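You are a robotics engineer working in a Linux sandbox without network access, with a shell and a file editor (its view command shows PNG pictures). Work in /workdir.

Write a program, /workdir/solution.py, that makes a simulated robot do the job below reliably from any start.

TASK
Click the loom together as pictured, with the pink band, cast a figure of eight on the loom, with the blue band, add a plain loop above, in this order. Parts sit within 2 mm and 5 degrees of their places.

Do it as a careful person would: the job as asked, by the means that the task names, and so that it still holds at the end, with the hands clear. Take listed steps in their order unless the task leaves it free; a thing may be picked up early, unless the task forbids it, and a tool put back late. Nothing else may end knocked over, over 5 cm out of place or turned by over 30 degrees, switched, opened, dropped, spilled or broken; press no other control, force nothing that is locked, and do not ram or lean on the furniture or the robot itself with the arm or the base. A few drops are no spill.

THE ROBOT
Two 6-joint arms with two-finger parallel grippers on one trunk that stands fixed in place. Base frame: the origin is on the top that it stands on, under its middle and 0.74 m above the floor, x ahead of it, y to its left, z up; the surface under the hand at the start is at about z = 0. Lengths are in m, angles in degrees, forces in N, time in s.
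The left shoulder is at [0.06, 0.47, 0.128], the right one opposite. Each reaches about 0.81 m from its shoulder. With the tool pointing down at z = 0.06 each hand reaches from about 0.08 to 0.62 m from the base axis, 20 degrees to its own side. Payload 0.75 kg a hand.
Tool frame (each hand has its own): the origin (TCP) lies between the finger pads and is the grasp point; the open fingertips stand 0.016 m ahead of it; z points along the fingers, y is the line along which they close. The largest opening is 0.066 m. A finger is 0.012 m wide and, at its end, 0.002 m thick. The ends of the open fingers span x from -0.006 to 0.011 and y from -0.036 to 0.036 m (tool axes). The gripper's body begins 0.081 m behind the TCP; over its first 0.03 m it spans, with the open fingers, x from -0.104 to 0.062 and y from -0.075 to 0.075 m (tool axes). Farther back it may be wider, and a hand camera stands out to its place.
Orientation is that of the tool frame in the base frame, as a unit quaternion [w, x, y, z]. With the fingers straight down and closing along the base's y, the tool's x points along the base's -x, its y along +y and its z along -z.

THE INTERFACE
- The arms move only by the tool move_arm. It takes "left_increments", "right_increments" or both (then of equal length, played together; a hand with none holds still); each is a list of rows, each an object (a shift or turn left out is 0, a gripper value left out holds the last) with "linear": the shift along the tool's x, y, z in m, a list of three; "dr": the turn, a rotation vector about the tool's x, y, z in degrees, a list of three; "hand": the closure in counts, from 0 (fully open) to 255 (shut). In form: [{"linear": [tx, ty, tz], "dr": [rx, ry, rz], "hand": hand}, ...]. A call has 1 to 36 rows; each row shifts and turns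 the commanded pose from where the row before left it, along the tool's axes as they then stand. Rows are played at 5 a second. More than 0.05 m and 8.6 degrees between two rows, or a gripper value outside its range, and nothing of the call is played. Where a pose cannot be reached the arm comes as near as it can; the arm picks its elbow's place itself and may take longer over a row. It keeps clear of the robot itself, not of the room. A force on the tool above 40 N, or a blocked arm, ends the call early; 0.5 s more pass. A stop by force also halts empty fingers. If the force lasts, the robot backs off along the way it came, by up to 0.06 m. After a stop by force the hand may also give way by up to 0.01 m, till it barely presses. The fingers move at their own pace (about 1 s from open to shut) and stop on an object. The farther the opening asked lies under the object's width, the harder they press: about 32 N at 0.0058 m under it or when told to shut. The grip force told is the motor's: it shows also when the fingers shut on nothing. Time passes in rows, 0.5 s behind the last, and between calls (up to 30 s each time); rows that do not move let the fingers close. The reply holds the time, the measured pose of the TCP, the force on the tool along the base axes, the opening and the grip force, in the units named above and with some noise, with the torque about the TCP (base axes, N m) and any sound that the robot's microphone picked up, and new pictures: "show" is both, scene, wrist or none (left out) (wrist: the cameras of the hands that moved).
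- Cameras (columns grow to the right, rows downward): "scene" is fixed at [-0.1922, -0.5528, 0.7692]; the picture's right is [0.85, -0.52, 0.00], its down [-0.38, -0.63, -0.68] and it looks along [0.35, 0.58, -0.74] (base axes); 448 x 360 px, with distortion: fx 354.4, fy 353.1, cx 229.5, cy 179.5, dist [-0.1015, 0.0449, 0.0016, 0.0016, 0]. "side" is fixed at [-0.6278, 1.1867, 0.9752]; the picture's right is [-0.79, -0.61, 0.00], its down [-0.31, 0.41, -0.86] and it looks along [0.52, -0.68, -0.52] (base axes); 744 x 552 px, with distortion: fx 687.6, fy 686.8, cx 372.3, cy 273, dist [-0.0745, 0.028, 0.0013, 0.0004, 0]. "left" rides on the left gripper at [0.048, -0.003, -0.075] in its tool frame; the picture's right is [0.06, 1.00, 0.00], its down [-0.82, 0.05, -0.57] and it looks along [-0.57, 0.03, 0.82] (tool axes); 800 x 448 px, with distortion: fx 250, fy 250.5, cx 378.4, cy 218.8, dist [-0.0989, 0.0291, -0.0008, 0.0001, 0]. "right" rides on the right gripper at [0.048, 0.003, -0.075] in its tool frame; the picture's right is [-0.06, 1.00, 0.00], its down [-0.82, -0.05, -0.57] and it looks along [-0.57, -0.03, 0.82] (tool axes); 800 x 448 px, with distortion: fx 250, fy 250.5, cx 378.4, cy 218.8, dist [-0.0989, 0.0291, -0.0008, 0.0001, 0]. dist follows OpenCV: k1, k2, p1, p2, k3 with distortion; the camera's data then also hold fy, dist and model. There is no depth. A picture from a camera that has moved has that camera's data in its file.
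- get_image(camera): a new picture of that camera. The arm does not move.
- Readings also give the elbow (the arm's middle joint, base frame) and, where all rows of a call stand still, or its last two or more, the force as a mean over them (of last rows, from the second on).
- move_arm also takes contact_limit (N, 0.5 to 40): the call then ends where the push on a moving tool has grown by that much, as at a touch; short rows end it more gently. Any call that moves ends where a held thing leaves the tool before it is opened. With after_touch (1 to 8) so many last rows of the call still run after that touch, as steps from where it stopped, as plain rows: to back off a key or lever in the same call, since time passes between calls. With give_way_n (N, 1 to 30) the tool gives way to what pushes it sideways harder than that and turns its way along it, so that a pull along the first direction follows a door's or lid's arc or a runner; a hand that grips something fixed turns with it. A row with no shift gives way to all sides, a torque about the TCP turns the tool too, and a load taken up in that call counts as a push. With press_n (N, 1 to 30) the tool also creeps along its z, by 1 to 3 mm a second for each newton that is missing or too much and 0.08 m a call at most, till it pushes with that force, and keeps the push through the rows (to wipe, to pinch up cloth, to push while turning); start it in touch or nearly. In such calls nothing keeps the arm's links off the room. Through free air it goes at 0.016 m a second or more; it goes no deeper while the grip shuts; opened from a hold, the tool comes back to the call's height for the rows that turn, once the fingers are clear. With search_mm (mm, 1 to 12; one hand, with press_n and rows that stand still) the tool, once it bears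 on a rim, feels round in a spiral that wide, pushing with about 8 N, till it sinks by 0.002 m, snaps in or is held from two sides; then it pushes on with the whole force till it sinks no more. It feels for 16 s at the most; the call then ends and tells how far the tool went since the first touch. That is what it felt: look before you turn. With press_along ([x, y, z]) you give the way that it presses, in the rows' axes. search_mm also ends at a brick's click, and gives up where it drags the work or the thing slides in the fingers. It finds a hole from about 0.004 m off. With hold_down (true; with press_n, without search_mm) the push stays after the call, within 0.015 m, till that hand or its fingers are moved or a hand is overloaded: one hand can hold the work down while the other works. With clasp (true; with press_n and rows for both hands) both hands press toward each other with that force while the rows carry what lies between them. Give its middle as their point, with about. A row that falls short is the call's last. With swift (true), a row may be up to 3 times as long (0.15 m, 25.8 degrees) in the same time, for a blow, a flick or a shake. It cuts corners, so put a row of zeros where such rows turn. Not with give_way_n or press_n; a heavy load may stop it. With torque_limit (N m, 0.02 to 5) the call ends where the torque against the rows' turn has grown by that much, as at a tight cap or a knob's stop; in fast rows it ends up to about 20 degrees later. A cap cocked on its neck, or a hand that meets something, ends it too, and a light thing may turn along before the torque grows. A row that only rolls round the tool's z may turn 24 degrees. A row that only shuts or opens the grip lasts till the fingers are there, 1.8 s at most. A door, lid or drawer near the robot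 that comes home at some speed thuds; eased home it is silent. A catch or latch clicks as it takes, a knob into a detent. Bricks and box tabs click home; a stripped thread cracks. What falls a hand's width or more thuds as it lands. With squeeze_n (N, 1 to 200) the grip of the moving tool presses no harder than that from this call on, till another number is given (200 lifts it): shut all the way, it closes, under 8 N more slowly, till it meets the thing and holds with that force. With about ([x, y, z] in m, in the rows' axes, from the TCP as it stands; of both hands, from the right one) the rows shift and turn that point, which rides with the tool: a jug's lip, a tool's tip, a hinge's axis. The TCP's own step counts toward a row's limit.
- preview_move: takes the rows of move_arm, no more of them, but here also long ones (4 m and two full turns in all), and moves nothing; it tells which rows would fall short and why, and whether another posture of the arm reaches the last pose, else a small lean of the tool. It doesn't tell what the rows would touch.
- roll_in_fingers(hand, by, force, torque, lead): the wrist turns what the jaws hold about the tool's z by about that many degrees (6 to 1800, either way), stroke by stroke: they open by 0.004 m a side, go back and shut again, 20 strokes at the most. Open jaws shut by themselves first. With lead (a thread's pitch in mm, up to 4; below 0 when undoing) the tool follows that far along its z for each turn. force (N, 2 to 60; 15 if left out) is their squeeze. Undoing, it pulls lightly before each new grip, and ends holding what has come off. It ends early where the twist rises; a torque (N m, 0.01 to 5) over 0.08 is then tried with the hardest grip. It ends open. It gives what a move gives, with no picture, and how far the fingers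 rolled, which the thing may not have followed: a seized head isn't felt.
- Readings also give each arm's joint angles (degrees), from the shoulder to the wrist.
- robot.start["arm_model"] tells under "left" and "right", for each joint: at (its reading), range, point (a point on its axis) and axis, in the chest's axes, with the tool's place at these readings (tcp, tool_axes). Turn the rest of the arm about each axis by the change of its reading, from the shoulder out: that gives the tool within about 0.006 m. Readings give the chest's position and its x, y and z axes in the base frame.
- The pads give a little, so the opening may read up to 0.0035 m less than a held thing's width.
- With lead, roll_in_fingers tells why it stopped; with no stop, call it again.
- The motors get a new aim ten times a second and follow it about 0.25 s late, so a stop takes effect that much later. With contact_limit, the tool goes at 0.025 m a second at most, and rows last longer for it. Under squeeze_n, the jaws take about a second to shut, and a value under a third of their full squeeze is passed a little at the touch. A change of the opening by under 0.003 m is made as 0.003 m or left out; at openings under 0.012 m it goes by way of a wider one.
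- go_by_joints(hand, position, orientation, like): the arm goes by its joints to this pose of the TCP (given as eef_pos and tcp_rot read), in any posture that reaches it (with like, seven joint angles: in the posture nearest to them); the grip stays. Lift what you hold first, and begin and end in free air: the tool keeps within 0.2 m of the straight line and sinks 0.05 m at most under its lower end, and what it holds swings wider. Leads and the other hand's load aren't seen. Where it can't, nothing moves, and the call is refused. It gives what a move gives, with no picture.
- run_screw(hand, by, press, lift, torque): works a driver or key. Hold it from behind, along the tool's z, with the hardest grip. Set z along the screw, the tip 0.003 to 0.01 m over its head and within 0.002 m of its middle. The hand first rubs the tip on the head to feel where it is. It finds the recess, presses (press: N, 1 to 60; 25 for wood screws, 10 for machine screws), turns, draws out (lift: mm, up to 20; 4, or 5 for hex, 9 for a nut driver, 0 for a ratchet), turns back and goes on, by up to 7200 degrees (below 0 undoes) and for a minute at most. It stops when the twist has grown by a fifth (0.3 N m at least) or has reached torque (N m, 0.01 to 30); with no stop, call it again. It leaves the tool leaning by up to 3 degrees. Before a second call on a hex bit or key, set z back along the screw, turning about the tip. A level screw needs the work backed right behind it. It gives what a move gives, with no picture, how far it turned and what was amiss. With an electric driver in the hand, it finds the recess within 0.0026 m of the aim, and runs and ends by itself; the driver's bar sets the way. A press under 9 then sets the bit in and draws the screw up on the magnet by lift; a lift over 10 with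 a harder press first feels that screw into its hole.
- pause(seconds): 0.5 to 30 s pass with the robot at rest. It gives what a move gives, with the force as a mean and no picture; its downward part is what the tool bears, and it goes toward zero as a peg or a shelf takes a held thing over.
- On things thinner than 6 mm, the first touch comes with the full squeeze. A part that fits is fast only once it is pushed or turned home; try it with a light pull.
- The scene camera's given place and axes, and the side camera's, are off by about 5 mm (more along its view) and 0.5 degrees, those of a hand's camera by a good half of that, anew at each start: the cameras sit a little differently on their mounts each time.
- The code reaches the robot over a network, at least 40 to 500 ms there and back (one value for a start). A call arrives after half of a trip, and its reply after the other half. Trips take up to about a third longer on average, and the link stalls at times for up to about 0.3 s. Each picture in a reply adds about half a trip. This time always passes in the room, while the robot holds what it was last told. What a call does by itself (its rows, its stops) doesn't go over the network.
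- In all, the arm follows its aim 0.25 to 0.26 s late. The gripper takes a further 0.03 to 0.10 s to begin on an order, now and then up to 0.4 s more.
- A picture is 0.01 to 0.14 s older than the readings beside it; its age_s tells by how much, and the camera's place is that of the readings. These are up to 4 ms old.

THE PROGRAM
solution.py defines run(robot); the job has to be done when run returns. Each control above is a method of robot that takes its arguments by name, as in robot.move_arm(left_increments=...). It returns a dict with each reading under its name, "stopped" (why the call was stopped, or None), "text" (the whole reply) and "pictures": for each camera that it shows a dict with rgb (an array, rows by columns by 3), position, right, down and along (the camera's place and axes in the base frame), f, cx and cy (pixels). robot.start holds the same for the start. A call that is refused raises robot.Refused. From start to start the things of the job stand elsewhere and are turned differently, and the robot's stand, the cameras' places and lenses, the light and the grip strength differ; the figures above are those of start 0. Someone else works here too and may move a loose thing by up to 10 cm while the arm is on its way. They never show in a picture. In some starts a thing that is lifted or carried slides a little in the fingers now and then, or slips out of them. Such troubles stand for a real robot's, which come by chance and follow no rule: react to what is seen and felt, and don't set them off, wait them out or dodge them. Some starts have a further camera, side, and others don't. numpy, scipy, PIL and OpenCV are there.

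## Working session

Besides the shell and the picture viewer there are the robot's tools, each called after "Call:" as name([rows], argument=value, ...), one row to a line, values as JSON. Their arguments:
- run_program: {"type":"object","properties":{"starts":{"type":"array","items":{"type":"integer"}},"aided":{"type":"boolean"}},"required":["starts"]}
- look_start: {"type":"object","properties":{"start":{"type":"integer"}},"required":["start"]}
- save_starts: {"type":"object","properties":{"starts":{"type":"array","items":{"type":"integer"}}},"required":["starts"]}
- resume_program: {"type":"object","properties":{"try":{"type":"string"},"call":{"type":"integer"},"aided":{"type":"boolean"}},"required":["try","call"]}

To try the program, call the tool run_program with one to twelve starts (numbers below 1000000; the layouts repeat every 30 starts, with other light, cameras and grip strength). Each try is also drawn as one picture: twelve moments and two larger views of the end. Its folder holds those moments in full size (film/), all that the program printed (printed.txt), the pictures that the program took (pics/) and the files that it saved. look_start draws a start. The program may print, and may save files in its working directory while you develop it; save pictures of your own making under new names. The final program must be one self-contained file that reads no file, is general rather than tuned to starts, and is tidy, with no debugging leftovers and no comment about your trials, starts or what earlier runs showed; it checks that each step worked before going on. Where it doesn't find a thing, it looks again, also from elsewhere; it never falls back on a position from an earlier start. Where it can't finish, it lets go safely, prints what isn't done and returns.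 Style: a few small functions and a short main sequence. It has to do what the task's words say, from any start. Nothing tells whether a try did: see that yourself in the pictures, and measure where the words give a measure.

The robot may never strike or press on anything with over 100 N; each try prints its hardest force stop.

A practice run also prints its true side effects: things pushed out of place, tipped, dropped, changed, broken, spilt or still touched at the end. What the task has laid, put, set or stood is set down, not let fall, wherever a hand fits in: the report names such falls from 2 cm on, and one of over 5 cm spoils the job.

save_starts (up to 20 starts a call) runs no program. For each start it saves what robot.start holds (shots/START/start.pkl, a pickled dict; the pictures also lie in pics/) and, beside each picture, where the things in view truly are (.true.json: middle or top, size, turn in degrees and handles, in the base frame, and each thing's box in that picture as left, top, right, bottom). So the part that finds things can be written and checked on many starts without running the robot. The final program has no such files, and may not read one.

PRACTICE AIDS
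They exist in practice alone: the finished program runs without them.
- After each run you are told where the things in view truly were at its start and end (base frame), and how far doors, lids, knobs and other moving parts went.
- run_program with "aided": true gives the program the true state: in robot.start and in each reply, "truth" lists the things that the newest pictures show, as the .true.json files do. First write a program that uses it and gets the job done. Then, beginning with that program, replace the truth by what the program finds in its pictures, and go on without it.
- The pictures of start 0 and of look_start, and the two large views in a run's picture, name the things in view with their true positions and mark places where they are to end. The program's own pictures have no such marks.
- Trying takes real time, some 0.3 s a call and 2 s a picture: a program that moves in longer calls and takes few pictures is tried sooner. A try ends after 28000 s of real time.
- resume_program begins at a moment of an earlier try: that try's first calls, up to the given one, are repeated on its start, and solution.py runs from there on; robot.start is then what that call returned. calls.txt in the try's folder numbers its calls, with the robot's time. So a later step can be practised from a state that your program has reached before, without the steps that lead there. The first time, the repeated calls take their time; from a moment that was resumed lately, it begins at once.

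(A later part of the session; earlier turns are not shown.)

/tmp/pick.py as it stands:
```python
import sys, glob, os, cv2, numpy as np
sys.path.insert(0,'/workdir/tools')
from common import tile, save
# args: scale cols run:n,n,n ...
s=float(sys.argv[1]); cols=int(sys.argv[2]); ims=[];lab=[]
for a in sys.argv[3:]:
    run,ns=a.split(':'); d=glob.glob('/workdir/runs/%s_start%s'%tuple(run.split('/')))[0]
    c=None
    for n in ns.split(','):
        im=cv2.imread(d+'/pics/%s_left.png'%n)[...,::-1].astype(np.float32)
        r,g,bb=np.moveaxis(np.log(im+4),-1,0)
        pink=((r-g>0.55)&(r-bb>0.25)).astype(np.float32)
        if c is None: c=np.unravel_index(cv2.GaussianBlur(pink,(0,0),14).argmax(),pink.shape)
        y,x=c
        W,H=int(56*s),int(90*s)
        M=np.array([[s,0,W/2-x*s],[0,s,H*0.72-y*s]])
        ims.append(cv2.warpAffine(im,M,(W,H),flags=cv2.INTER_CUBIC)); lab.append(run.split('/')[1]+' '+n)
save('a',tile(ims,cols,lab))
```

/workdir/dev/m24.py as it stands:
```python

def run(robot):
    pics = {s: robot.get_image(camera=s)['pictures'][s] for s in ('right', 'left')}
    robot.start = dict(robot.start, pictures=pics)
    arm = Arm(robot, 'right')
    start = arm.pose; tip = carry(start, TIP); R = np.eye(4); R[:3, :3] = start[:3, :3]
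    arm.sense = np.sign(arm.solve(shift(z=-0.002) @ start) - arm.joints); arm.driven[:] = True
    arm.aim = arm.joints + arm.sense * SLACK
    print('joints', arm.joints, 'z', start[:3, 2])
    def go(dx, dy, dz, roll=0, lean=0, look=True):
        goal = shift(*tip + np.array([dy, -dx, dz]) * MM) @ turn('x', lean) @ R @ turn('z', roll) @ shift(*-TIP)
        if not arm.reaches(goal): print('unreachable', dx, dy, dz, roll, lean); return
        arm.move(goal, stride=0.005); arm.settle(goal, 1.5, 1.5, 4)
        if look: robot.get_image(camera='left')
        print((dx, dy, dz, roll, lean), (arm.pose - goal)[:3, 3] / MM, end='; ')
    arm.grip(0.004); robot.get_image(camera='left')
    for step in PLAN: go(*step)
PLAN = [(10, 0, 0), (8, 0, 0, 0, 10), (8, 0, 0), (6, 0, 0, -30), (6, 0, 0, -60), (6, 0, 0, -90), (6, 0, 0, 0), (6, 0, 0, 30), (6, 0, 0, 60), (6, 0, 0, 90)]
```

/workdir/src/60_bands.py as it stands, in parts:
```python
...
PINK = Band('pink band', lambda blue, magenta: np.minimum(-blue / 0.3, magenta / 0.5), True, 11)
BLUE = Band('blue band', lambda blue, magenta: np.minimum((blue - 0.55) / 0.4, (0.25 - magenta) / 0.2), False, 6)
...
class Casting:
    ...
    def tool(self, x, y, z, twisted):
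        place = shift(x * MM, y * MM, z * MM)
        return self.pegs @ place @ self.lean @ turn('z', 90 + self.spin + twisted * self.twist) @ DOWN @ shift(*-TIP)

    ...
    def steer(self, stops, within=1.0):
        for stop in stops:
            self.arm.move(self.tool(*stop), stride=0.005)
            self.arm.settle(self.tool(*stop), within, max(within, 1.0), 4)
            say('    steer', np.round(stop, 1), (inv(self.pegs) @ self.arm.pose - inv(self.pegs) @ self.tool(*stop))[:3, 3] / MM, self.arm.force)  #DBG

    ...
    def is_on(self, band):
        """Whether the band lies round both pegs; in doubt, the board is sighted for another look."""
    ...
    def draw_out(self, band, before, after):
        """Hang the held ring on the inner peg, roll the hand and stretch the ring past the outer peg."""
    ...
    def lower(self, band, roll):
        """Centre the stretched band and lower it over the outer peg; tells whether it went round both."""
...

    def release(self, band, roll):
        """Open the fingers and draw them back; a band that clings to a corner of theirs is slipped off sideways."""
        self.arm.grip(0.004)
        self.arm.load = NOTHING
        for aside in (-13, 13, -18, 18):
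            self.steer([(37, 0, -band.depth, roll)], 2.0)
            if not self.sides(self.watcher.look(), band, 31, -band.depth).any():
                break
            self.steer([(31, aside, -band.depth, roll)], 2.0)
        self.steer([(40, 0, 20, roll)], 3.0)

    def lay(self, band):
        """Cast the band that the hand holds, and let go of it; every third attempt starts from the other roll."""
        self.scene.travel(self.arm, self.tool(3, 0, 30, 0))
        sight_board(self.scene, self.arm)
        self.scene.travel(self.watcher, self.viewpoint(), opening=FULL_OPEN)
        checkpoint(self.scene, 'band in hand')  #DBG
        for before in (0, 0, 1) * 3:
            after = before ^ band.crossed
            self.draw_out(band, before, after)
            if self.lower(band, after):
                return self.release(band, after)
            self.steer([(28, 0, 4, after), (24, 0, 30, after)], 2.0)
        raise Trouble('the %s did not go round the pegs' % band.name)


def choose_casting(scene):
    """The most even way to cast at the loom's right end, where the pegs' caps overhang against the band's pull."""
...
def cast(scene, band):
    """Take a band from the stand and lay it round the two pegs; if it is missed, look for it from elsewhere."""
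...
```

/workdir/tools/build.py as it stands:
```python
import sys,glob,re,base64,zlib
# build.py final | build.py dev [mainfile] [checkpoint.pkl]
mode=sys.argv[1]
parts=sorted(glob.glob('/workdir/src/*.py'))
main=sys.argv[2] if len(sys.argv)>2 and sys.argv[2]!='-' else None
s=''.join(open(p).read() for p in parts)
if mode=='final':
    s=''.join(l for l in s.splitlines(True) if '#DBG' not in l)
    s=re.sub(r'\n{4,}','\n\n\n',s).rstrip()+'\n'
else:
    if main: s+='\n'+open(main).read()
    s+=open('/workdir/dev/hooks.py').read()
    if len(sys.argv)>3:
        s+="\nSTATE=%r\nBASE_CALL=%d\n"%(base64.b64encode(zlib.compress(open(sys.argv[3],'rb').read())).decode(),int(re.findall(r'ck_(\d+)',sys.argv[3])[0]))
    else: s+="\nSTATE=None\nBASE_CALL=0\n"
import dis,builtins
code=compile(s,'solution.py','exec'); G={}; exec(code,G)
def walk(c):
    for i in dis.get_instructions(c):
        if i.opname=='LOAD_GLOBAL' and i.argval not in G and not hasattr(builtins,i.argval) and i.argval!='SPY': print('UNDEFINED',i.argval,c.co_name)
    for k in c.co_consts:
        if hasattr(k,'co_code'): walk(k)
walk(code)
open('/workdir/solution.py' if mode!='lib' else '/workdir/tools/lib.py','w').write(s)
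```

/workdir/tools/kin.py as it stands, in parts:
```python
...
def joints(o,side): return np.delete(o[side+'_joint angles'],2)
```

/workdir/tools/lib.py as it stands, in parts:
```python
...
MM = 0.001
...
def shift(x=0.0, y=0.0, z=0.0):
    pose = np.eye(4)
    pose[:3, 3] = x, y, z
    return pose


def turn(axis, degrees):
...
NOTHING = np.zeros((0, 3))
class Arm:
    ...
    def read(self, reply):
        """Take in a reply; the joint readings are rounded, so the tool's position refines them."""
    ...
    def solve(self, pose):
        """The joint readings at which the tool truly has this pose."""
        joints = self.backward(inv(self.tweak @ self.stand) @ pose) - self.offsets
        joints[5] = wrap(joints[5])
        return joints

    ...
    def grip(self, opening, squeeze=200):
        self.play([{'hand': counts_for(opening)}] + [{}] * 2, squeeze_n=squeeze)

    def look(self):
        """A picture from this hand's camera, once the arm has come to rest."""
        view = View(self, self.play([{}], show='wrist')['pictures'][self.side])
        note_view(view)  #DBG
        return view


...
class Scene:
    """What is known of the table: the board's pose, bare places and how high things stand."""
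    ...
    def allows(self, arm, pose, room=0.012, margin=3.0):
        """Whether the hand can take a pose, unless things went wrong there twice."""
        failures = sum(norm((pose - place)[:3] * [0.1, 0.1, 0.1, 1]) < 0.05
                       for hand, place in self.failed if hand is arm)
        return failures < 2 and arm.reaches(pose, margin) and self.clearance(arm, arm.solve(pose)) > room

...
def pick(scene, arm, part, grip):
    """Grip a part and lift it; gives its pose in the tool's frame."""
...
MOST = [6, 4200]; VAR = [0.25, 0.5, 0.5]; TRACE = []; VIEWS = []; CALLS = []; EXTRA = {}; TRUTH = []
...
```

Call:
resume_program(try="067_start120", call=932)

```text
start 120: the program ran to its end; ended at 1397 s after 26 calls; force stops 0; side effects: none; picture: runs/068_start120/film.png
truly, at the start (base frame, m): cross piece middle [0.259, -0.112, 0.005], turned -147.0 degrees; cross piece middle [0.063, -0.325, 0.005], turned 63.0 degrees; cross piece middle [0.353, -0.039, 0.005], turned -43.0 degrees; cross piece middle [0.254, -0.192, 0.005], turned 102.0 degrees; peg bar middle [0.09, 0.2, 0.004], turned 172.0 degrees; peg bar middle [0.325, 0.124, 0.004], turned -117.0 degrees; peg bar middle [0.197, 0.273, 0.004], turned -77.0 degrees; peg bar middle [0.254, 0.211, 0.004], turned 84.0 degrees; pink band middle [0.295, -0.004, 0.015]; loom board middle [0.185, -0.03, 0.009], turned -90.0 degrees; blue band middle [0.295, -0.056, 0.015]; leaflet middle [0.505, 0.191, 0.133], turned -93.0 degrees; cast-on chart middle [0.449, -0.25, 0.089], turned -90.0 degrees
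truly, at the end (base frame, m): cross piece middle [0.185, 0.06, 0.019], turned -89.0 degrees; cross piece middle [0.185, -0.12, 0.019], turned 90.0 degrees; cross piece middle [0.185, -0.06, 0.019], turned -90.0 degrees; cross piece middle [0.185, 0.0, 0.019], turned 91.0 degrees; peg bar middle [0.202, 0.03, 0.026], turned -90.0 degrees; peg bar middle [0.168, 0.03, 0.026], turned -90.0 degrees; peg bar middle [0.202, -0.09, 0.026], turned -90.0 degrees; peg bar middle [0.168, -0.09, 0.026], turned -90.0 degrees; pink band middle [0.202, -0.131, 0.026]; loom board middle [0.185, -0.03, 0.009], turned -90.0 degrees; cast-on chart middle [0.449, -0.25, 0.089], turned -90.0 degrees; leaflet middle [0.505, 0.191, 0.133], turned -93.0 degrees
joints [ 52.79  -0.5  147.28  96.69  25.62 126.  ] z [-0.02  0.69 -0.73]
(10, 0, 0, 0, 0) [-0.83  0.04  0.47]; (8, 0, 0, 0, 10) [-0.11 -0.37  0.32]; (8, 0, 0, 0, 0) [-0.41 -0.61  0.7 ]; (6, 0, 0, -30, 0) [1.37 0.56 1.19]; (6, 0, 0, -60, 0) [-0.78  0.15  0.34]; (6, 0, 0, -90, 0) [0.62 0.37 0.84]; (6, 0, 0, 0, 0) [-0.91 -0.72 -1.16]; (6, 0, 0, 30, 0) [-0.94  0.02  0.53]; unreachable 6 0 0 60 0
(6, 0, 0, 90, 0) [ 0.64  0.61 -0.56]; cpu 0 calls 26 t 1397
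```

```bash
cd /workdir; ls runs/068_start120/pics | grep png | sort -n | tr '\n' ' '; ns=$(ls runs/068_start120/pics | grep left.png | sort -n | tail -11 | cut -d_ -f1 | tr '\n' ',' | sed 's/,$//'); python /tmp/pick.py 4.2 6 068/120:$ns
```

```text
992_left.png 993_right.png 994_left.png 996_left.png 999_left.png 1002_left.png 1004_left.png 1007_left.png 1009_left.png 1011_left.png 1013_left.png 1015_left.png 1018_left.png 
```

View /workdir/v/a.png

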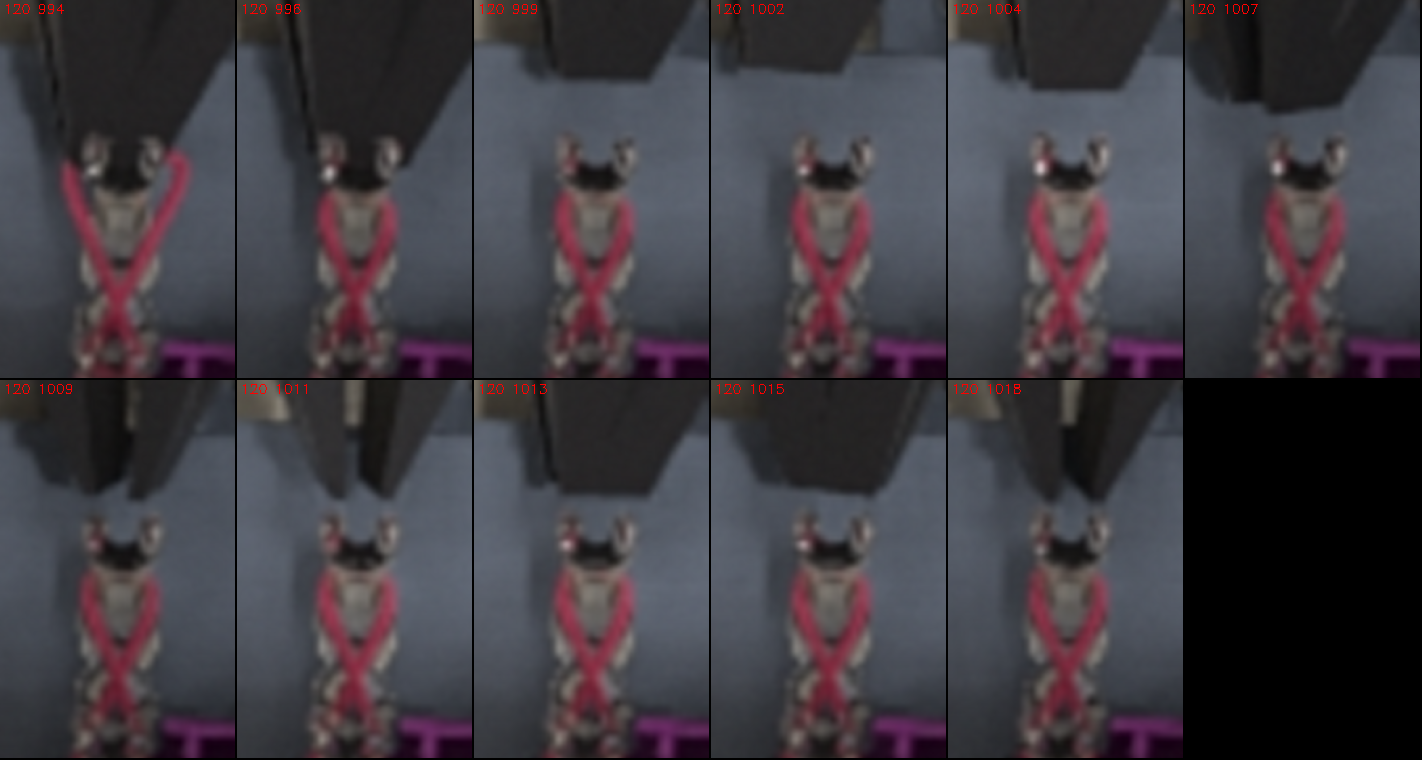

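```bash
cd /workdir; python - <<'E'
p='dev/m24.py'; s=open(p).read()
s=s.replace("pics = {s: robot.get_image(camera=s)['pictures'][s] for s in ('right', 'left')}","pics = {'right': robot.start['pictures']['left']}")
s=s.replace("arm.grip(0.004); robot.get_image(camera='left')","w = arm.width; arm.grip(0.004); print('width', w, arm.width)")
s=s.replace("        print((dx, dy, dz, roll, lean), (arm.pose - goal)[:3, 3] / MM, end='; ')\n","")
s=s.replace("    print('joints', arm.joints, 'z', start[:3, 2])\n","")
open(p,'w').write(s)
E
python tools/build.py dev dev/m24.py
```

```text
(no output)
```

Call:
resume_program(try="067_start120", call=932)

```text
start 120: the program ran to its end; ended at 1397 s after 23 calls; force stops 0; side effects: none; picture: runs/069_start120/film.png
truly, at the start (base frame, m): cross piece middle [0.259, -0.112, 0.005], turned -147.0 degrees; cross piece middle [0.063, -0.325, 0.005], turned 63.0 degrees; cross piece middle [0.353, -0.039, 0.005], turned -43.0 degrees; cross piece middle [0.254, -0.192, 0.005], turned 102.0 degrees; peg bar middle [0.09, 0.2, 0.004], turned 172.0 degrees; peg bar middle [0.325, 0.124, 0.004], turned -117.0 degrees; peg bar middle [0.197, 0.273, 0.004], turned -77.0 degrees; peg bar middle [0.254, 0.211, 0.004], turned 84.0 degrees; pink band middle [0.295, -0.004, 0.015]; loom board middle [0.185, -0.03, 0.009], turned -90.0 degrees; blue band middle [0.295, -0.056, 0.015]; leaflet middle [0.505, 0.191, 0.133], turned -93.0 degrees; cast-on chart middle [0.449, -0.25, 0.089], turned -90.0 degrees
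truly, at the end (base frame, m): cross piece middle [0.185, 0.06, 0.019], turned -89.0 degrees; cross piece middle [0.185, -0.12, 0.019], turned 90.0 degrees; cross piece middle [0.185, -0.06, 0.019], turned -90.0 degrees; cross piece middle [0.185, 0.0, 0.019], turned 91.0 degrees; peg bar middle [0.202, 0.03, 0.026], turned -90.0 degrees; peg bar middle [0.168, 0.03, 0.026], turned -90.0 degrees; peg bar middle [0.202, -0.09, 0.026], turned -90.0 degrees; peg bar middle [0.168, -0.09, 0.026], turned -90.0 degrees; pink band middle [0.202, -0.131, 0.026]; loom board middle [0.185, -0.03, 0.009], turned -90.0 degrees; cast-on chart middle [0.449, -0.25, 0.089], turned -90.0 degrees; leaflet middle [0.505, 0.191, 0.133], turned -93.0 degrees
width 0.0018 0.0038
unreachable 6 0 0 60 0
cpu 0 calls 23 t 1396
```

```bash
cd /workdir; cat > /tmp/lastrun.sh <<'E'
d=$(ls -d /workdir/runs/* | tail -1); b=$(basename $d); r=${b%%_*}; s=${b##*start}
ns=$(ls $d/pics | grep left.png | sort -n | tail -${1:-12} | cut -d_ -f1 | tr '\n' ',' | sed 's/,$//'); python /tmp/pick.py ${2:-3.6} ${3:-6} $r/$s:$ns
E
sh /tmp/lastrun.sh 12 2.6 12
```

```text
(no output)
```

View /workdir/v/a.png

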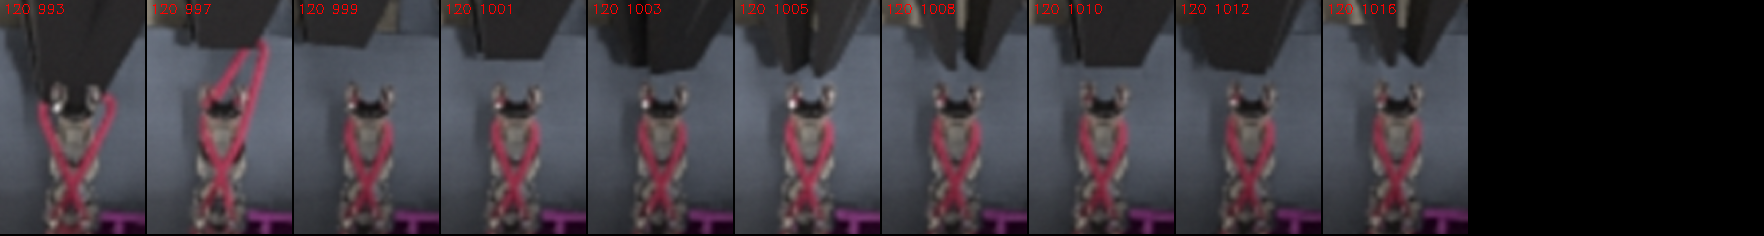

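```bash
cd /workdir; python - <<'E'
p='dev/m24.py'; s=open(p).read()
s=s[:s.index("    for step in PLAN")]+'''    for step in PLAN:
        if step[0] == 'wait': robot.pause(seconds=step[1]); robot.get_image(camera='left')
        elif step[0] == 'open': arm.grip(step[1]); robot.get_image(camera='left')
        else: go(*step)
PLAN = [(10, 0, 0), ('wait', 6), (8, 0, 0), ('open', 0.01), ('open', 0.004), (8, 0, 0, -30), (8, 0, 0, -60), (8, 0, 0, -90), (8, 0, 0), (8, 0, 0, 0, 5), (8, 0, 0, 30)]
'''
open(p,'w').write(s)
E
python tools/build.py dev dev/m24.py
```

```text
(no output)
```

Call:
resume_program(try="067_start120", call=932)

```text
start 120: the program ran to its end; ended at 1398 s after 29 calls; force stops 0; side effects: none; picture: runs/070_start120/film.png
truly, at the start (base frame, m): cross piece middle [0.259, -0.112, 0.005], turned -147.0 degrees; cross piece middle [0.063, -0.325, 0.005], turned 63.0 degrees; cross piece middle [0.353, -0.039, 0.005], turned -43.0 degrees; cross piece middle [0.254, -0.192, 0.005], turned 102.0 degrees; peg bar middle [0.09, 0.2, 0.004], turned 172.0 degrees; peg bar middle [0.325, 0.124, 0.004], turned -117.0 degrees; peg bar middle [0.197, 0.273, 0.004], turned -77.0 degrees; peg bar middle [0.254, 0.211, 0.004], turned 84.0 degrees; pink band middle [0.295, -0.004, 0.015]; loom board middle [0.185, -0.03, 0.009], turned -90.0 degrees; blue band middle [0.295, -0.056, 0.015]; leaflet middle [0.505, 0.191, 0.133], turned -93.0 degrees; cast-on chart middle [0.449, -0.25, 0.089], turned -90.0 degrees
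truly, at the end (base frame, m): cross piece middle [0.185, 0.06, 0.019], turned -89.0 degrees; cross piece middle [0.185, -0.12, 0.019], turned 90.0 degrees; cross piece middle [0.185, -0.06, 0.019], turned -90.0 degrees; cross piece middle [0.185, 0.0, 0.019], turned 91.0 degrees; peg bar middle [0.202, 0.03, 0.026], turned -90.0 degrees; peg bar middle [0.168, 0.03, 0.026], turned -90.0 degrees; peg bar middle [0.202, -0.09, 0.026], turned -90.0 degrees; peg bar middle [0.168, -0.09, 0.026], turned -90.0 degrees; pink band middle [0.202, -0.131, 0.025]; loom board middle [0.185, -0.03, 0.009], turned -90.0 degrees; blue band middle [0.295, -0.056, 0.015]; cast-on chart middle [0.449, -0.25, 0.089], turned -90.0 degrees; leaflet middle [0.505, 0.191, 0.133], turned -93.0 degrees
width 0.0018 0.0038
cpu 0 calls 29 t 1398
```

```bash
cd /workdir; sh /tmp/lastrun.sh 12 2.6 12
```

```text
(no output)
```

View /workdir/v/a.png

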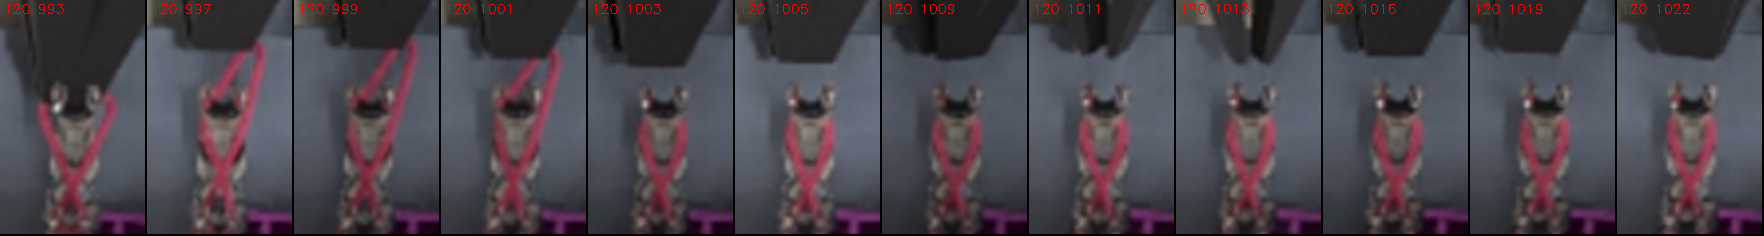

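```bash
cd /workdir; python - <<'E'
p='dev/m24.py'; s=open(p).read()
s=s[:s.index("PLAN = [")]+'''PLAN = [(10, 0, 0), (8, 0, 0, 0, 5), (8, 0, 0, 0, 10), (8, 0, 0, 0, 15), (8, 0, 0), (8, 0, 0, 30), (8, 0, 0, 60), (8, 0, 0, 90), (8, 0, 0), ('open', 0.01)]
'''
s=s.replace("    def go(","    print(arm.joints, start[:3, :3].T)\n    def go(")
open(p,'w').write(s)
E
python tools/build.py dev dev/m24.py
```

```text
(no output)
```

Call:
resume_program(try="067_start128", call=1071)

```text
start 128: the program ran to its end; ended at 1449 s after 27 calls; force stops 0; side effects: none; picture: runs/071_start128/film.png
truly, at the start (base frame, m): cross piece middle [0.295, -0.263, 0.005], turned 96.0 degrees; cross piece middle [0.096, -0.175, 0.005], turned -55.0 degrees; cross piece middle [0.301, -0.432, 0.005], turned -24.0 degrees; cross piece middle [0.358, -0.135, 0.005], turned 123.0 degrees; peg bar middle [0.104, 0.066, 0.004], turned -8.0 degrees; peg bar middle [0.218, 0.181, 0.004], turned 32.0 degrees; peg bar middle [0.075, 0.219, 0.004], turned 1.0 degrees; peg bar middle [0.243, 0.077, 0.004], turned -179.0 degrees; loom board middle [0.185, -0.13, 0.009], turned -90.0 degrees; blue band middle [0.295, -0.156, 0.015]; leaflet middle [0.504, 0.035, 0.133], turned -88.0 degrees; cast-on chart middle [0.449, -0.35, 0.089], turned -90.0 degrees
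truly, at the end (base frame, m): cross piece middle [0.185, -0.16, 0.019], turned 90.0 degrees; cross piece middle [0.185, -0.04, 0.019], turned -90.0 degrees; cross piece middle [0.185, -0.22, 0.019], turned -90.0 degrees; cross piece middle [0.185, -0.1, 0.019], turned -90.0 degrees; peg bar middle [0.168, -0.19, 0.026], turned -90.0 degrees; peg bar middle [0.168, -0.07, 0.026], turned -90.0 degrees; peg bar middle [0.202, -0.19, 0.026], turned -90.0 degrees; peg bar middle [0.202, -0.07, 0.026], turned -90.0 degrees; pink band middle [0.202, -0.231, 0.026]; loom board middle [0.185, -0.13, 0.009], turned -90.0 degrees; blue band middle [0.202, -0.23, 0.031]; cast-on chart middle [0.449, -0.35, 0.089], turned -90.0 degrees; leaflet middle [0.504, 0.035, 0.133], turned -88.0 degrees
[ 24.39  -3.43 146.2   57.6   52.22 -39.3 ] [[-0.93 -0.36  0.01]
 [-0.26  0.7   0.67]
 [-0.25  0.62 -0.74]]
width 0.0017 0.0036
cpu 0 calls 27 t 1448
```

```bash
cd /workdir; sh /tmp/lastrun.sh 11 2.6 12
```

```text
(no output)
```

View /workdir/v/a.png

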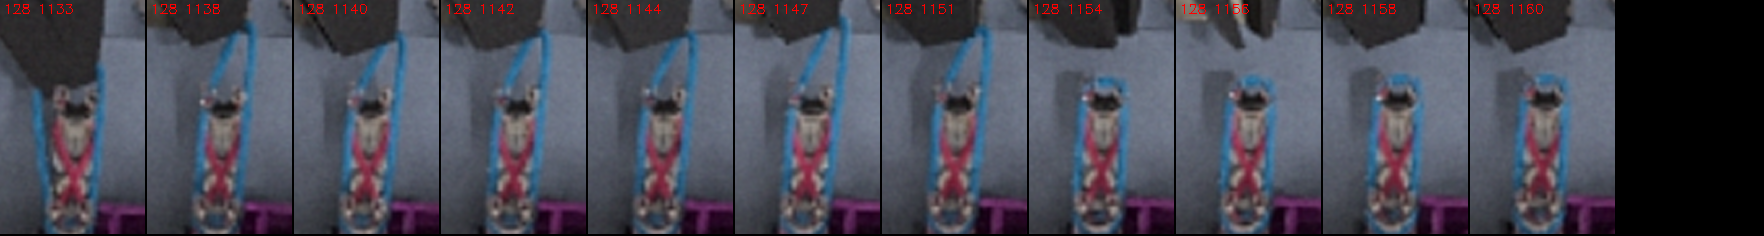

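```bash
cd /workdir; sed -i 's/H\*0.72/H*0.78/' /tmp/pick.py; python /tmp/pick.py 5.0 6 071/128:1133,1138,1144,1147,1151,1154 071/128:1160 067/128:1135,1146,1149 067/126:1197,1200
```

```text
(no output)
```

View /workdir/v/a.png

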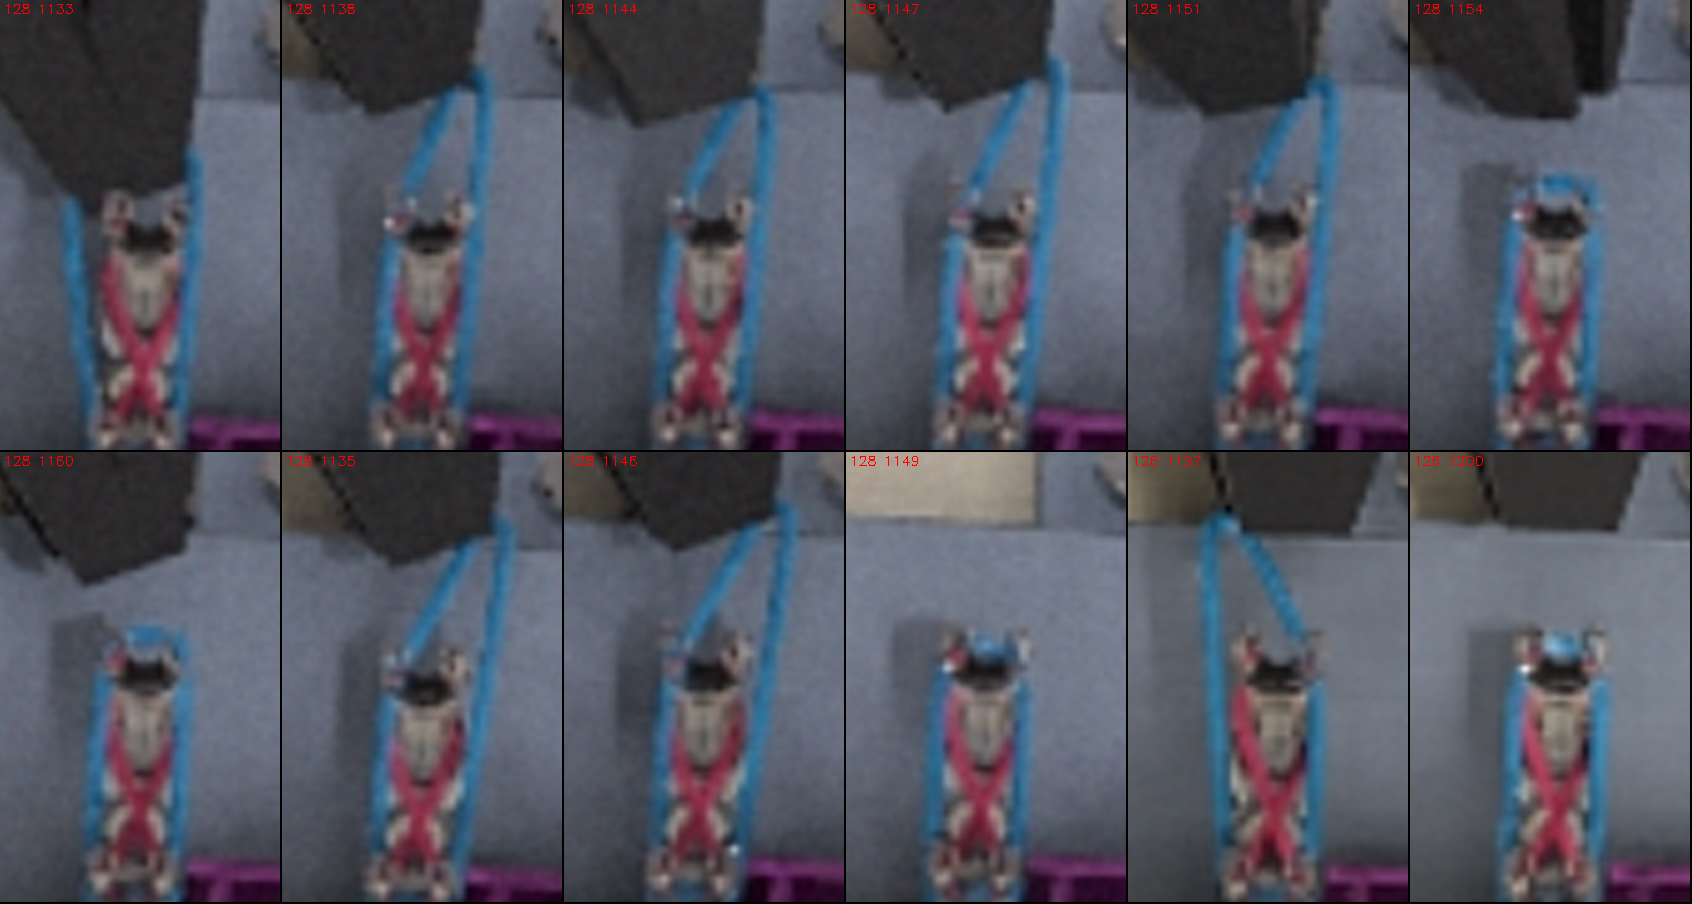

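```bash
cd /workdir; python - <<'E'
p='dev/m24.py'; s=open(p).read()
s=s[:s.index("PLAN = [")]+'''B = (10, 0, 0)
PLAN = [B, (6, 8, -3, 45), B, (6, 12, -3, 60), B, (6, 15, -3, 80), B, (13, 0, 30)]
'''
s=s.replace("    print(arm.joints, start[:3, :3].T)\n","    print(arm.joints, start[:3, 2]); j6 = arm.joints[5]\n")
s=s.replace("        goal = shift(*tip","        roll = min(roll, 166 - j6)\n        goal = shift(*tip")
open(p,'w').write(s)
E
python tools/build.py dev dev/m24.py
```

```text
(no output)
```

Call:
resume_program(try="067_start128", call=1071)

```text
start 128: the program ran to its end; ended at 1452 s after 23 calls; force stops 0; side effects: none; picture: runs/072_start128/film.png
truly, at the start (base frame, m): cross piece middle [0.295, -0.263, 0.005], turned 96.0 degrees; cross piece middle [0.096, -0.175, 0.005], turned -55.0 degrees; cross piece middle [0.301, -0.432, 0.005], turned -24.0 degrees; cross piece middle [0.358, -0.135, 0.005], turned 123.0 degrees; peg bar middle [0.104, 0.066, 0.004], turned -8.0 degrees; peg bar middle [0.218, 0.181, 0.004], turned 32.0 degrees; peg bar middle [0.075, 0.219, 0.004], turned 1.0 degrees; peg bar middle [0.243, 0.077, 0.004], turned -179.0 degrees; loom board middle [0.185, -0.13, 0.009], turned -90.0 degrees; blue band middle [0.295, -0.156, 0.015]; leaflet middle [0.504, 0.035, 0.133], turned -88.0 degrees; cast-on chart middle [0.449, -0.35, 0.089], turned -90.0 degrees
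truly, at the end (base frame, m): cross piece middle [0.185, -0.16, 0.019], turned 90.0 degrees; cross piece middle [0.185, -0.04, 0.019], turned -90.0 degrees; cross piece middle [0.185, -0.22, 0.019], turned -90.0 degrees; cross piece middle [0.185, -0.1, 0.019], turned -90.0 degrees; peg bar middle [0.168, -0.19, 0.026], turned -90.0 degrees; peg bar middle [0.168, -0.07, 0.026], turned -90.0 degrees; peg bar middle [0.202, -0.19, 0.026], turned -90.0 degrees; peg bar middle [0.202, -0.07, 0.026], turned -90.0 degrees; pink band middle [0.202, -0.231, 0.026]; loom board middle [0.185, -0.13, 0.009], turned -90.0 degrees; blue band middle [0.201, -0.23, 0.03]; cast-on chart middle [0.449, -0.35, 0.089], turned -90.0 degrees; leaflet middle [0.504, 0.035, 0.133], turned -88.0 degrees
[ 24.39  -3.43 146.2   57.6   52.22 -39.3 ] [-0.25  0.62 -0.74]
width 0.0017 0.0036
cpu 0 calls 23 t 1452
```

```bash
cd /workdir; sh /tmp/lastrun.sh 9 3.3 9
```

```text
(no output)
```

View /workdir/v/a.png

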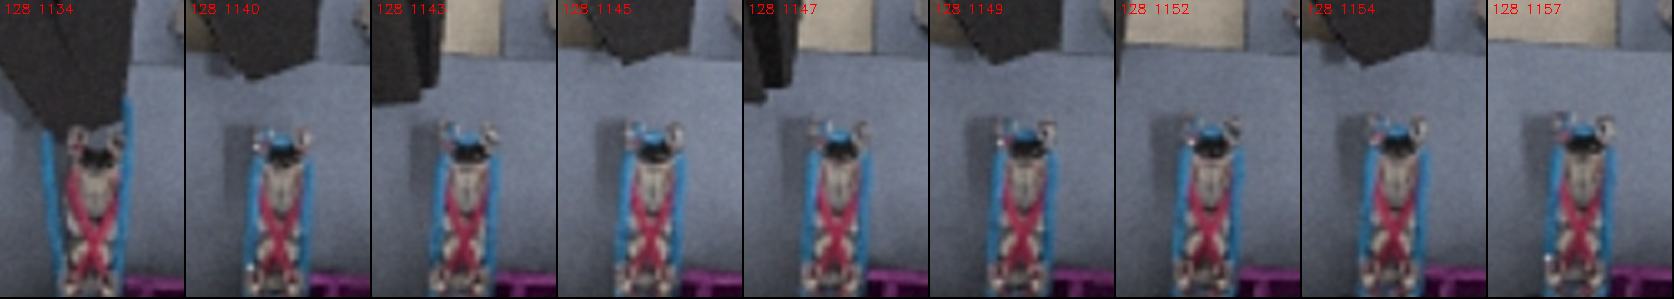

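```bash
cd /workdir; python - <<'E'
p='dev/m24.py'; s=open(p).read()
s=s.replace("    w = arm.width; arm.grip(0.004)","    if PRE: go(*PRE, look=False)\n    w = arm.width; arm.grip(0.004)")
s=s.replace("B = (10, 0, 0)","PRE = (0, 0, -1, 0, -6)\nB = (10, 0, 0)")
open(p,'w').write(s)
E
python tools/build.py dev dev/m24.py
```

```text
(no output)
```

Call:
resume_program(try="067_start128", call=1071)

```text
start 128: the program ran to its end; ended at 1452 s after 23 calls; force stops 0; side effects: none; picture: runs/073_start128/film.png
truly, at the start (base frame, m): cross piece middle [0.295, -0.263, 0.005], turned 96.0 degrees; cross piece middle [0.096, -0.175, 0.005], turned -55.0 degrees; cross piece middle [0.301, -0.432, 0.005], turned -24.0 degrees; cross piece middle [0.358, -0.135, 0.005], turned 123.0 degrees; peg bar middle [0.104, 0.066, 0.004], turned -8.0 degrees; peg bar middle [0.218, 0.181, 0.004], turned 32.0 degrees; peg bar middle [0.075, 0.219, 0.004], turned 1.0 degrees; peg bar middle [0.243, 0.077, 0.004], turned -179.0 degrees; loom board middle [0.185, -0.13, 0.009], turned -90.0 degrees; blue band middle [0.295, -0.156, 0.015]; leaflet middle [0.504, 0.035, 0.133], turned -88.0 degrees; cast-on chart middle [0.449, -0.35, 0.089], turned -90.0 degrees
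truly, at the end (base frame, m): cross piece middle [0.185, -0.16, 0.019], turned 90.0 degrees; cross piece middle [0.185, -0.04, 0.019], turned -90.0 degrees; cross piece middle [0.185, -0.22, 0.019], turned -90.0 degrees; cross piece middle [0.185, -0.1, 0.019], turned -90.0 degrees; peg bar middle [0.168, -0.19, 0.026], turned -90.0 degrees; peg bar middle [0.168, -0.07, 0.026], turned -90.0 degrees; peg bar middle [0.202, -0.19, 0.026], turned -90.0 degrees; peg bar middle [0.202, -0.07, 0.026], turned -90.0 degrees; pink band middle [0.202, -0.231, 0.026]; loom board middle [0.185, -0.13, 0.009], turned -90.0 degrees; blue band middle [0.202, -0.23, 0.03]; cast-on chart middle [0.449, -0.35, 0.089], turned -90.0 degrees; leaflet middle [0.504, 0.035, 0.133], turned -88.0 degrees
[ 24.39  -3.43 146.2   57.6   52.22 -39.3 ] [-0.25  0.62 -0.74]
width 0.0017 0.004
cpu 0 calls 23 t 1452
```

```bash
cd /workdir; sh /tmp/lastrun.sh 9 3.3 9
```

```text
(no output)
```

View /workdir/v/a.png

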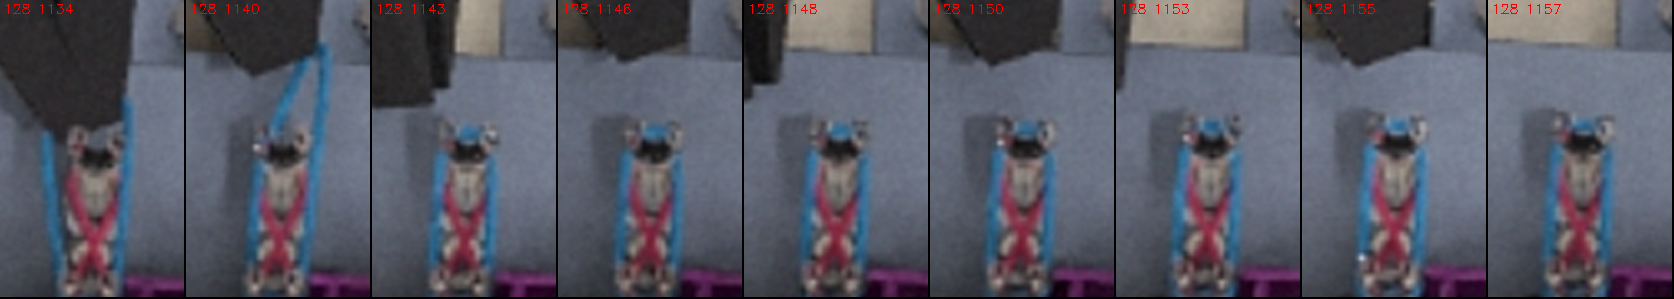

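Call:
resume_program(try="067_start120", call=932)

```text
start 120: the program ran to its end; ended at 1389 s after 22 calls; force stops 0; side effects: none; picture: runs/074_start120/film.png
truly, at the start (base frame, m): cross piece middle [0.259, -0.112, 0.005], turned -147.0 degrees; cross piece middle [0.063, -0.325, 0.005], turned 63.0 degrees; cross piece middle [0.353, -0.039, 0.005], turned -43.0 degrees; cross piece middle [0.254, -0.192, 0.005], turned 102.0 degrees; peg bar middle [0.09, 0.2, 0.004], turned 172.0 degrees; peg bar middle [0.325, 0.124, 0.004], turned -117.0 degrees; peg bar middle [0.197, 0.273, 0.004], turned -77.0 degrees; peg bar middle [0.254, 0.211, 0.004], turned 84.0 degrees; pink band middle [0.295, -0.004, 0.015]; loom board middle [0.185, -0.03, 0.009], turned -90.0 degrees; blue band middle [0.295, -0.056, 0.015]; leaflet middle [0.505, 0.191, 0.133], turned -93.0 degrees; cast-on chart middle [0.449, -0.25, 0.089], turned -90.0 degrees
truly, at the end (base frame, m): cross piece middle [0.185, 0.06, 0.019], turned -89.0 degrees; cross piece middle [0.185, -0.12, 0.019], turned 90.0 degrees; cross piece middle [0.185, -0.06, 0.019], turned -90.0 degrees; cross piece middle [0.185, 0.0, 0.019], turned 91.0 degrees; peg bar middle [0.202, 0.03, 0.026], turned -90.0 degrees; peg bar middle [0.168, 0.03, 0.026], turned -90.0 degrees; peg bar middle [0.202, -0.09, 0.026], turned -90.0 degrees; peg bar middle [0.168, -0.09, 0.026], turned -90.0 degrees; pink band middle [0.202, -0.131, 0.024]; loom board middle [0.185, -0.03, 0.009], turned -90.0 degrees; blue band middle [0.295, -0.056, 0.015]; cast-on chart middle [0.449, -0.25, 0.089], turned -90.0 degrees; leaflet middle [0.505, 0.191, 0.133], turned -93.0 degrees
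[ 52.79  -0.5  147.28  96.69  25.62 126.  ] [-0.02  0.69 -0.73]
width 0.0018 0.0038
cpu 0 calls 22 t 1388
```

```bash
cd /workdir; sh /tmp/lastrun.sh 9 3.3 9
```

```text
(no output)
```

View /workdir/v/a.png

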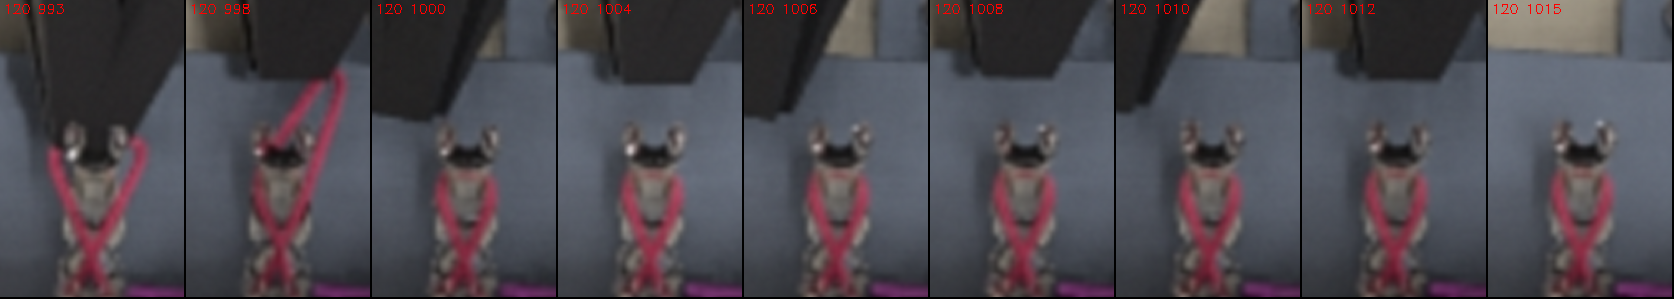

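```bash
cd /workdir; python - <<'E'
p='src/60_bands.py'; s=open(p).read()
a=s.index("    def release(self, band, roll):"); b=s.index("    def lay(self, band):")
s=s[:a]+'''    def slip_off(self, aside, z, roll, by):
        """Go aside and roll that way, by so much or as far as the wrist can, so that a band is pulled off a corner."""
        for share in (1, 0.8, 0.6, 0.4, 0.2, 0):
            stop = 33, aside, z, roll + np.sign(aside) * share * by
            pose = self.tool(*stop)
            if self.scene.allows(self.arm, pose, 0.008) and abs(self.arm.solve(pose) - self.arm.joints)[5] < 100:
                break
        self.steer([stop], 2.0)

    def release(self, band, roll):
        """Open the fingers and draw them back; a band that clings to a corner of theirs is slipped off it."""
        self.arm.grip(0.004)
        self.arm.load = NOTHING
        for aside, by in ((8, 0.25), (11, 0.33), (14, 0.42), (14, 0.5)):
            self.steer([(37, 0, -band.depth, roll)], 2.0)
            sides = self.sides(self.watcher.look(), band, 31, -band.depth)
            if not sides.any():
                break
            self.slip_off(aside if sides[0] > sides[1] else -aside, -max(band.depth, 9), roll, by)
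        self.steer([(40, 0, 20, roll)], 3.0)

'''+s[b:]
open(p,'w').write(s)
E
cat > dev/m25.py <<'E'

def run(robot):
    MOST[:] = 12, 9000
    scene = Scene(robot); c = choose_casting(scene); band = PINK
    scene.casting = c
    release = c.release
    def sticky(band, roll):
        lean = c.lean; c.lean = lean @ turn('y', -10); c.steer([(28, 0, -band.depth, roll)]); c.arm.grip(0.004); c.lean = lean
        c.arm.grip = lambda *a: None; release(band, roll); del c.arm.grip
    c.release = sticky
    c.draw_out(band, 0, 1); print(c.lower(band, 1)); c.release(band, 1); print(c.is_on(band))
    cast(scene, BLUE)
    for by in (0.25, 0.5):
        for roll in (0, 1):
            for aside in (8, -14):
                c.steer([(37, 0, 15, roll)], 2); c.slip_off(aside, 15, roll, by); print(roll, aside, by, c.arm.joints[5].round(), end='; ')
E
python tools/build.py dev dev/m25.py runs/063_start102/ck_961.pkl
```

```text
(no output)
```

Call:
resume_program(try="063_start102", call=961)

```text
start 102: the program ran to its end; ended at 1431 s after 129 calls; force stops 0; side effects: none; picture: runs/075_start102/film.png
truly, at the start (base frame, m): cross piece middle [0.206, 0.003, 0.005], turned 58.0 degrees; cross piece middle [0.186, -0.379, 0.005], turned -145.0 degrees; cross piece middle [0.416, -0.206, 0.005], turned 84.0 degrees; cross piece middle [0.112, -0.136, 0.005], turned -131.0 degrees; peg bar middle [0.077, 0.181, 0.004], turned -108.0 degrees; peg bar middle [0.384, 0.067, 0.004], turned -18.0 degrees; peg bar middle [0.446, -0.061, 0.004], turned -101.0 degrees; peg bar middle [0.414, 0.281, 0.004], turned -51.0 degrees; loom board middle [0.285, -0.03, 0.009], turned -90.0 degrees; cast-on chart middle [0.549, -0.25, 0.089], turned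 -90.0 degrees; leaflet middle [0.592, 0.209, 0.133], turned -87.0 degrees
truly, at the end (base frame, m): cross piece middle [0.285, 0.06, 0.019], turned 91.0 degrees; cross piece middle [0.285, -0.06, 0.019], turned -90.0 degrees; cross piece middle [0.285, -0.12, 0.019], turned 89.0 degrees; cross piece middle [0.285, 0.0, 0.019], turned -90.0 degrees; peg bar middle [0.268, -0.09, 0.026], turned -90.0 degrees; peg bar middle [0.268, 0.03, 0.026], turned -90.0 degrees; peg bar middle [0.302, -0.09, 0.026], turned -90.0 degrees; peg bar middle [0.302, 0.03, 0.026], turned -90.0 degrees; pink band middle [0.301, -0.131, 0.024]; loom board middle [0.285, -0.03, 0.009], turned -90.0 degrees; blue band middle [0.302, -0.13, 0.03]; cast-on chart middle [0.549, -0.25, 0.089], turned -90.0 degrees; leaflet middle [0.592, 0.209, 0.133], turned -87.0 degrees
True
True
0 8 0.25 11.0; 0 -14 0.25 -79.0; 1 8 0.25 164.0; 1 -14 0.25 101.0; 0 8 0.5 55.0; 0 -14 0.5 -123.0; 1 8 0.5 165.0; 1 -14 0.5 54.0; cpu 2 calls 129 t 1431
```

```bash
cd /workdir; d=$(ls -d runs/* | tail -1); grep -v steer $d/dbg.txt | tail -30; sh /tmp/lastrun.sh 16 2.8 8
```

```text
  tweak 171 [ 0.06  0.38 -0.54]
    sides l2 pink band -2 9 1.0 [-7.8  8.6]
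    sides l3 pink band 20 2 0.99 [-4.4  6.4]
    sides l3 pink band 3.5 -3 1.0 [-3.6  3. ]
    sides l4 pink band 17 -8.8 1.0 [-5.   4.4]
    hooked l4 pink band -8.8 0.83 [4.4 3.  2.2 2.2 3.  3.8 4.6 5.4 6.2 7.2]
    sides l5 pink band 31 -11 0.0 None
  tweak 178 [0.24 0.05 0.04]
    sides l6 pink band 15.5 -8.8 1.0 [-4.2  3.4]
    hooked l6 pink band -8.8 0.95 [4.2 3.2 2.2 2.  2.8 3.6 4.2 5.2 6.2 7. ]
blue band right 15 -180 [ 16.7 -90. ]
  ring r2 1.19 [  0.5  -25.36   0.  ]
  ring r3 1.34 [-1.62  0.    0.  ]
  down 1 [-1.72 -1.6  -0.13] [-0.71  0.83 -0.1 ] [-4.5 -5.9 -0.6]
  down 0 [-0.98 -0.24 -0.35] [-0.62  0.37 -0.  ] [4.6 5.5 0.9]
  tweak 254 [ 0.22 -0.25  0.02]
  ck band in hand 1036
  tweak 189 [ 0.02  0.25 -0.38]
    sides l7 blue band -2 9 1.0 [-8.6  9. ]
    sides l8 blue band 20 2 1.0 [-7.4  6.4]
    sides l8 blue band 3.5 -3 1.0 [-5.6  4.4]
    sides l9 blue band 17 -4.800000000000001 1.0 [-6.6  6.6]
    hooked l9 blue band -4.800000000000001 0.22 [10.2 10.6 10.8 11.2 11.2 11.6 11.6 12.  12.2 12.6]
    sides l10 blue band 31 -6 1.0 [0.6 7.2]
    sides l11 blue band 31 -6 0.0 None
  tweak 174 [ 0.14  0.17 -0.1 ]
    sides l12 blue band 15.5 -4.800000000000001 0.99 [-4.6  4.2]
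    hooked l12 blue band -4.800000000000001 0.41 [9.  9.  9.  8.8 8.8 8.8 8.8 8.6 8.6 8.6]
```

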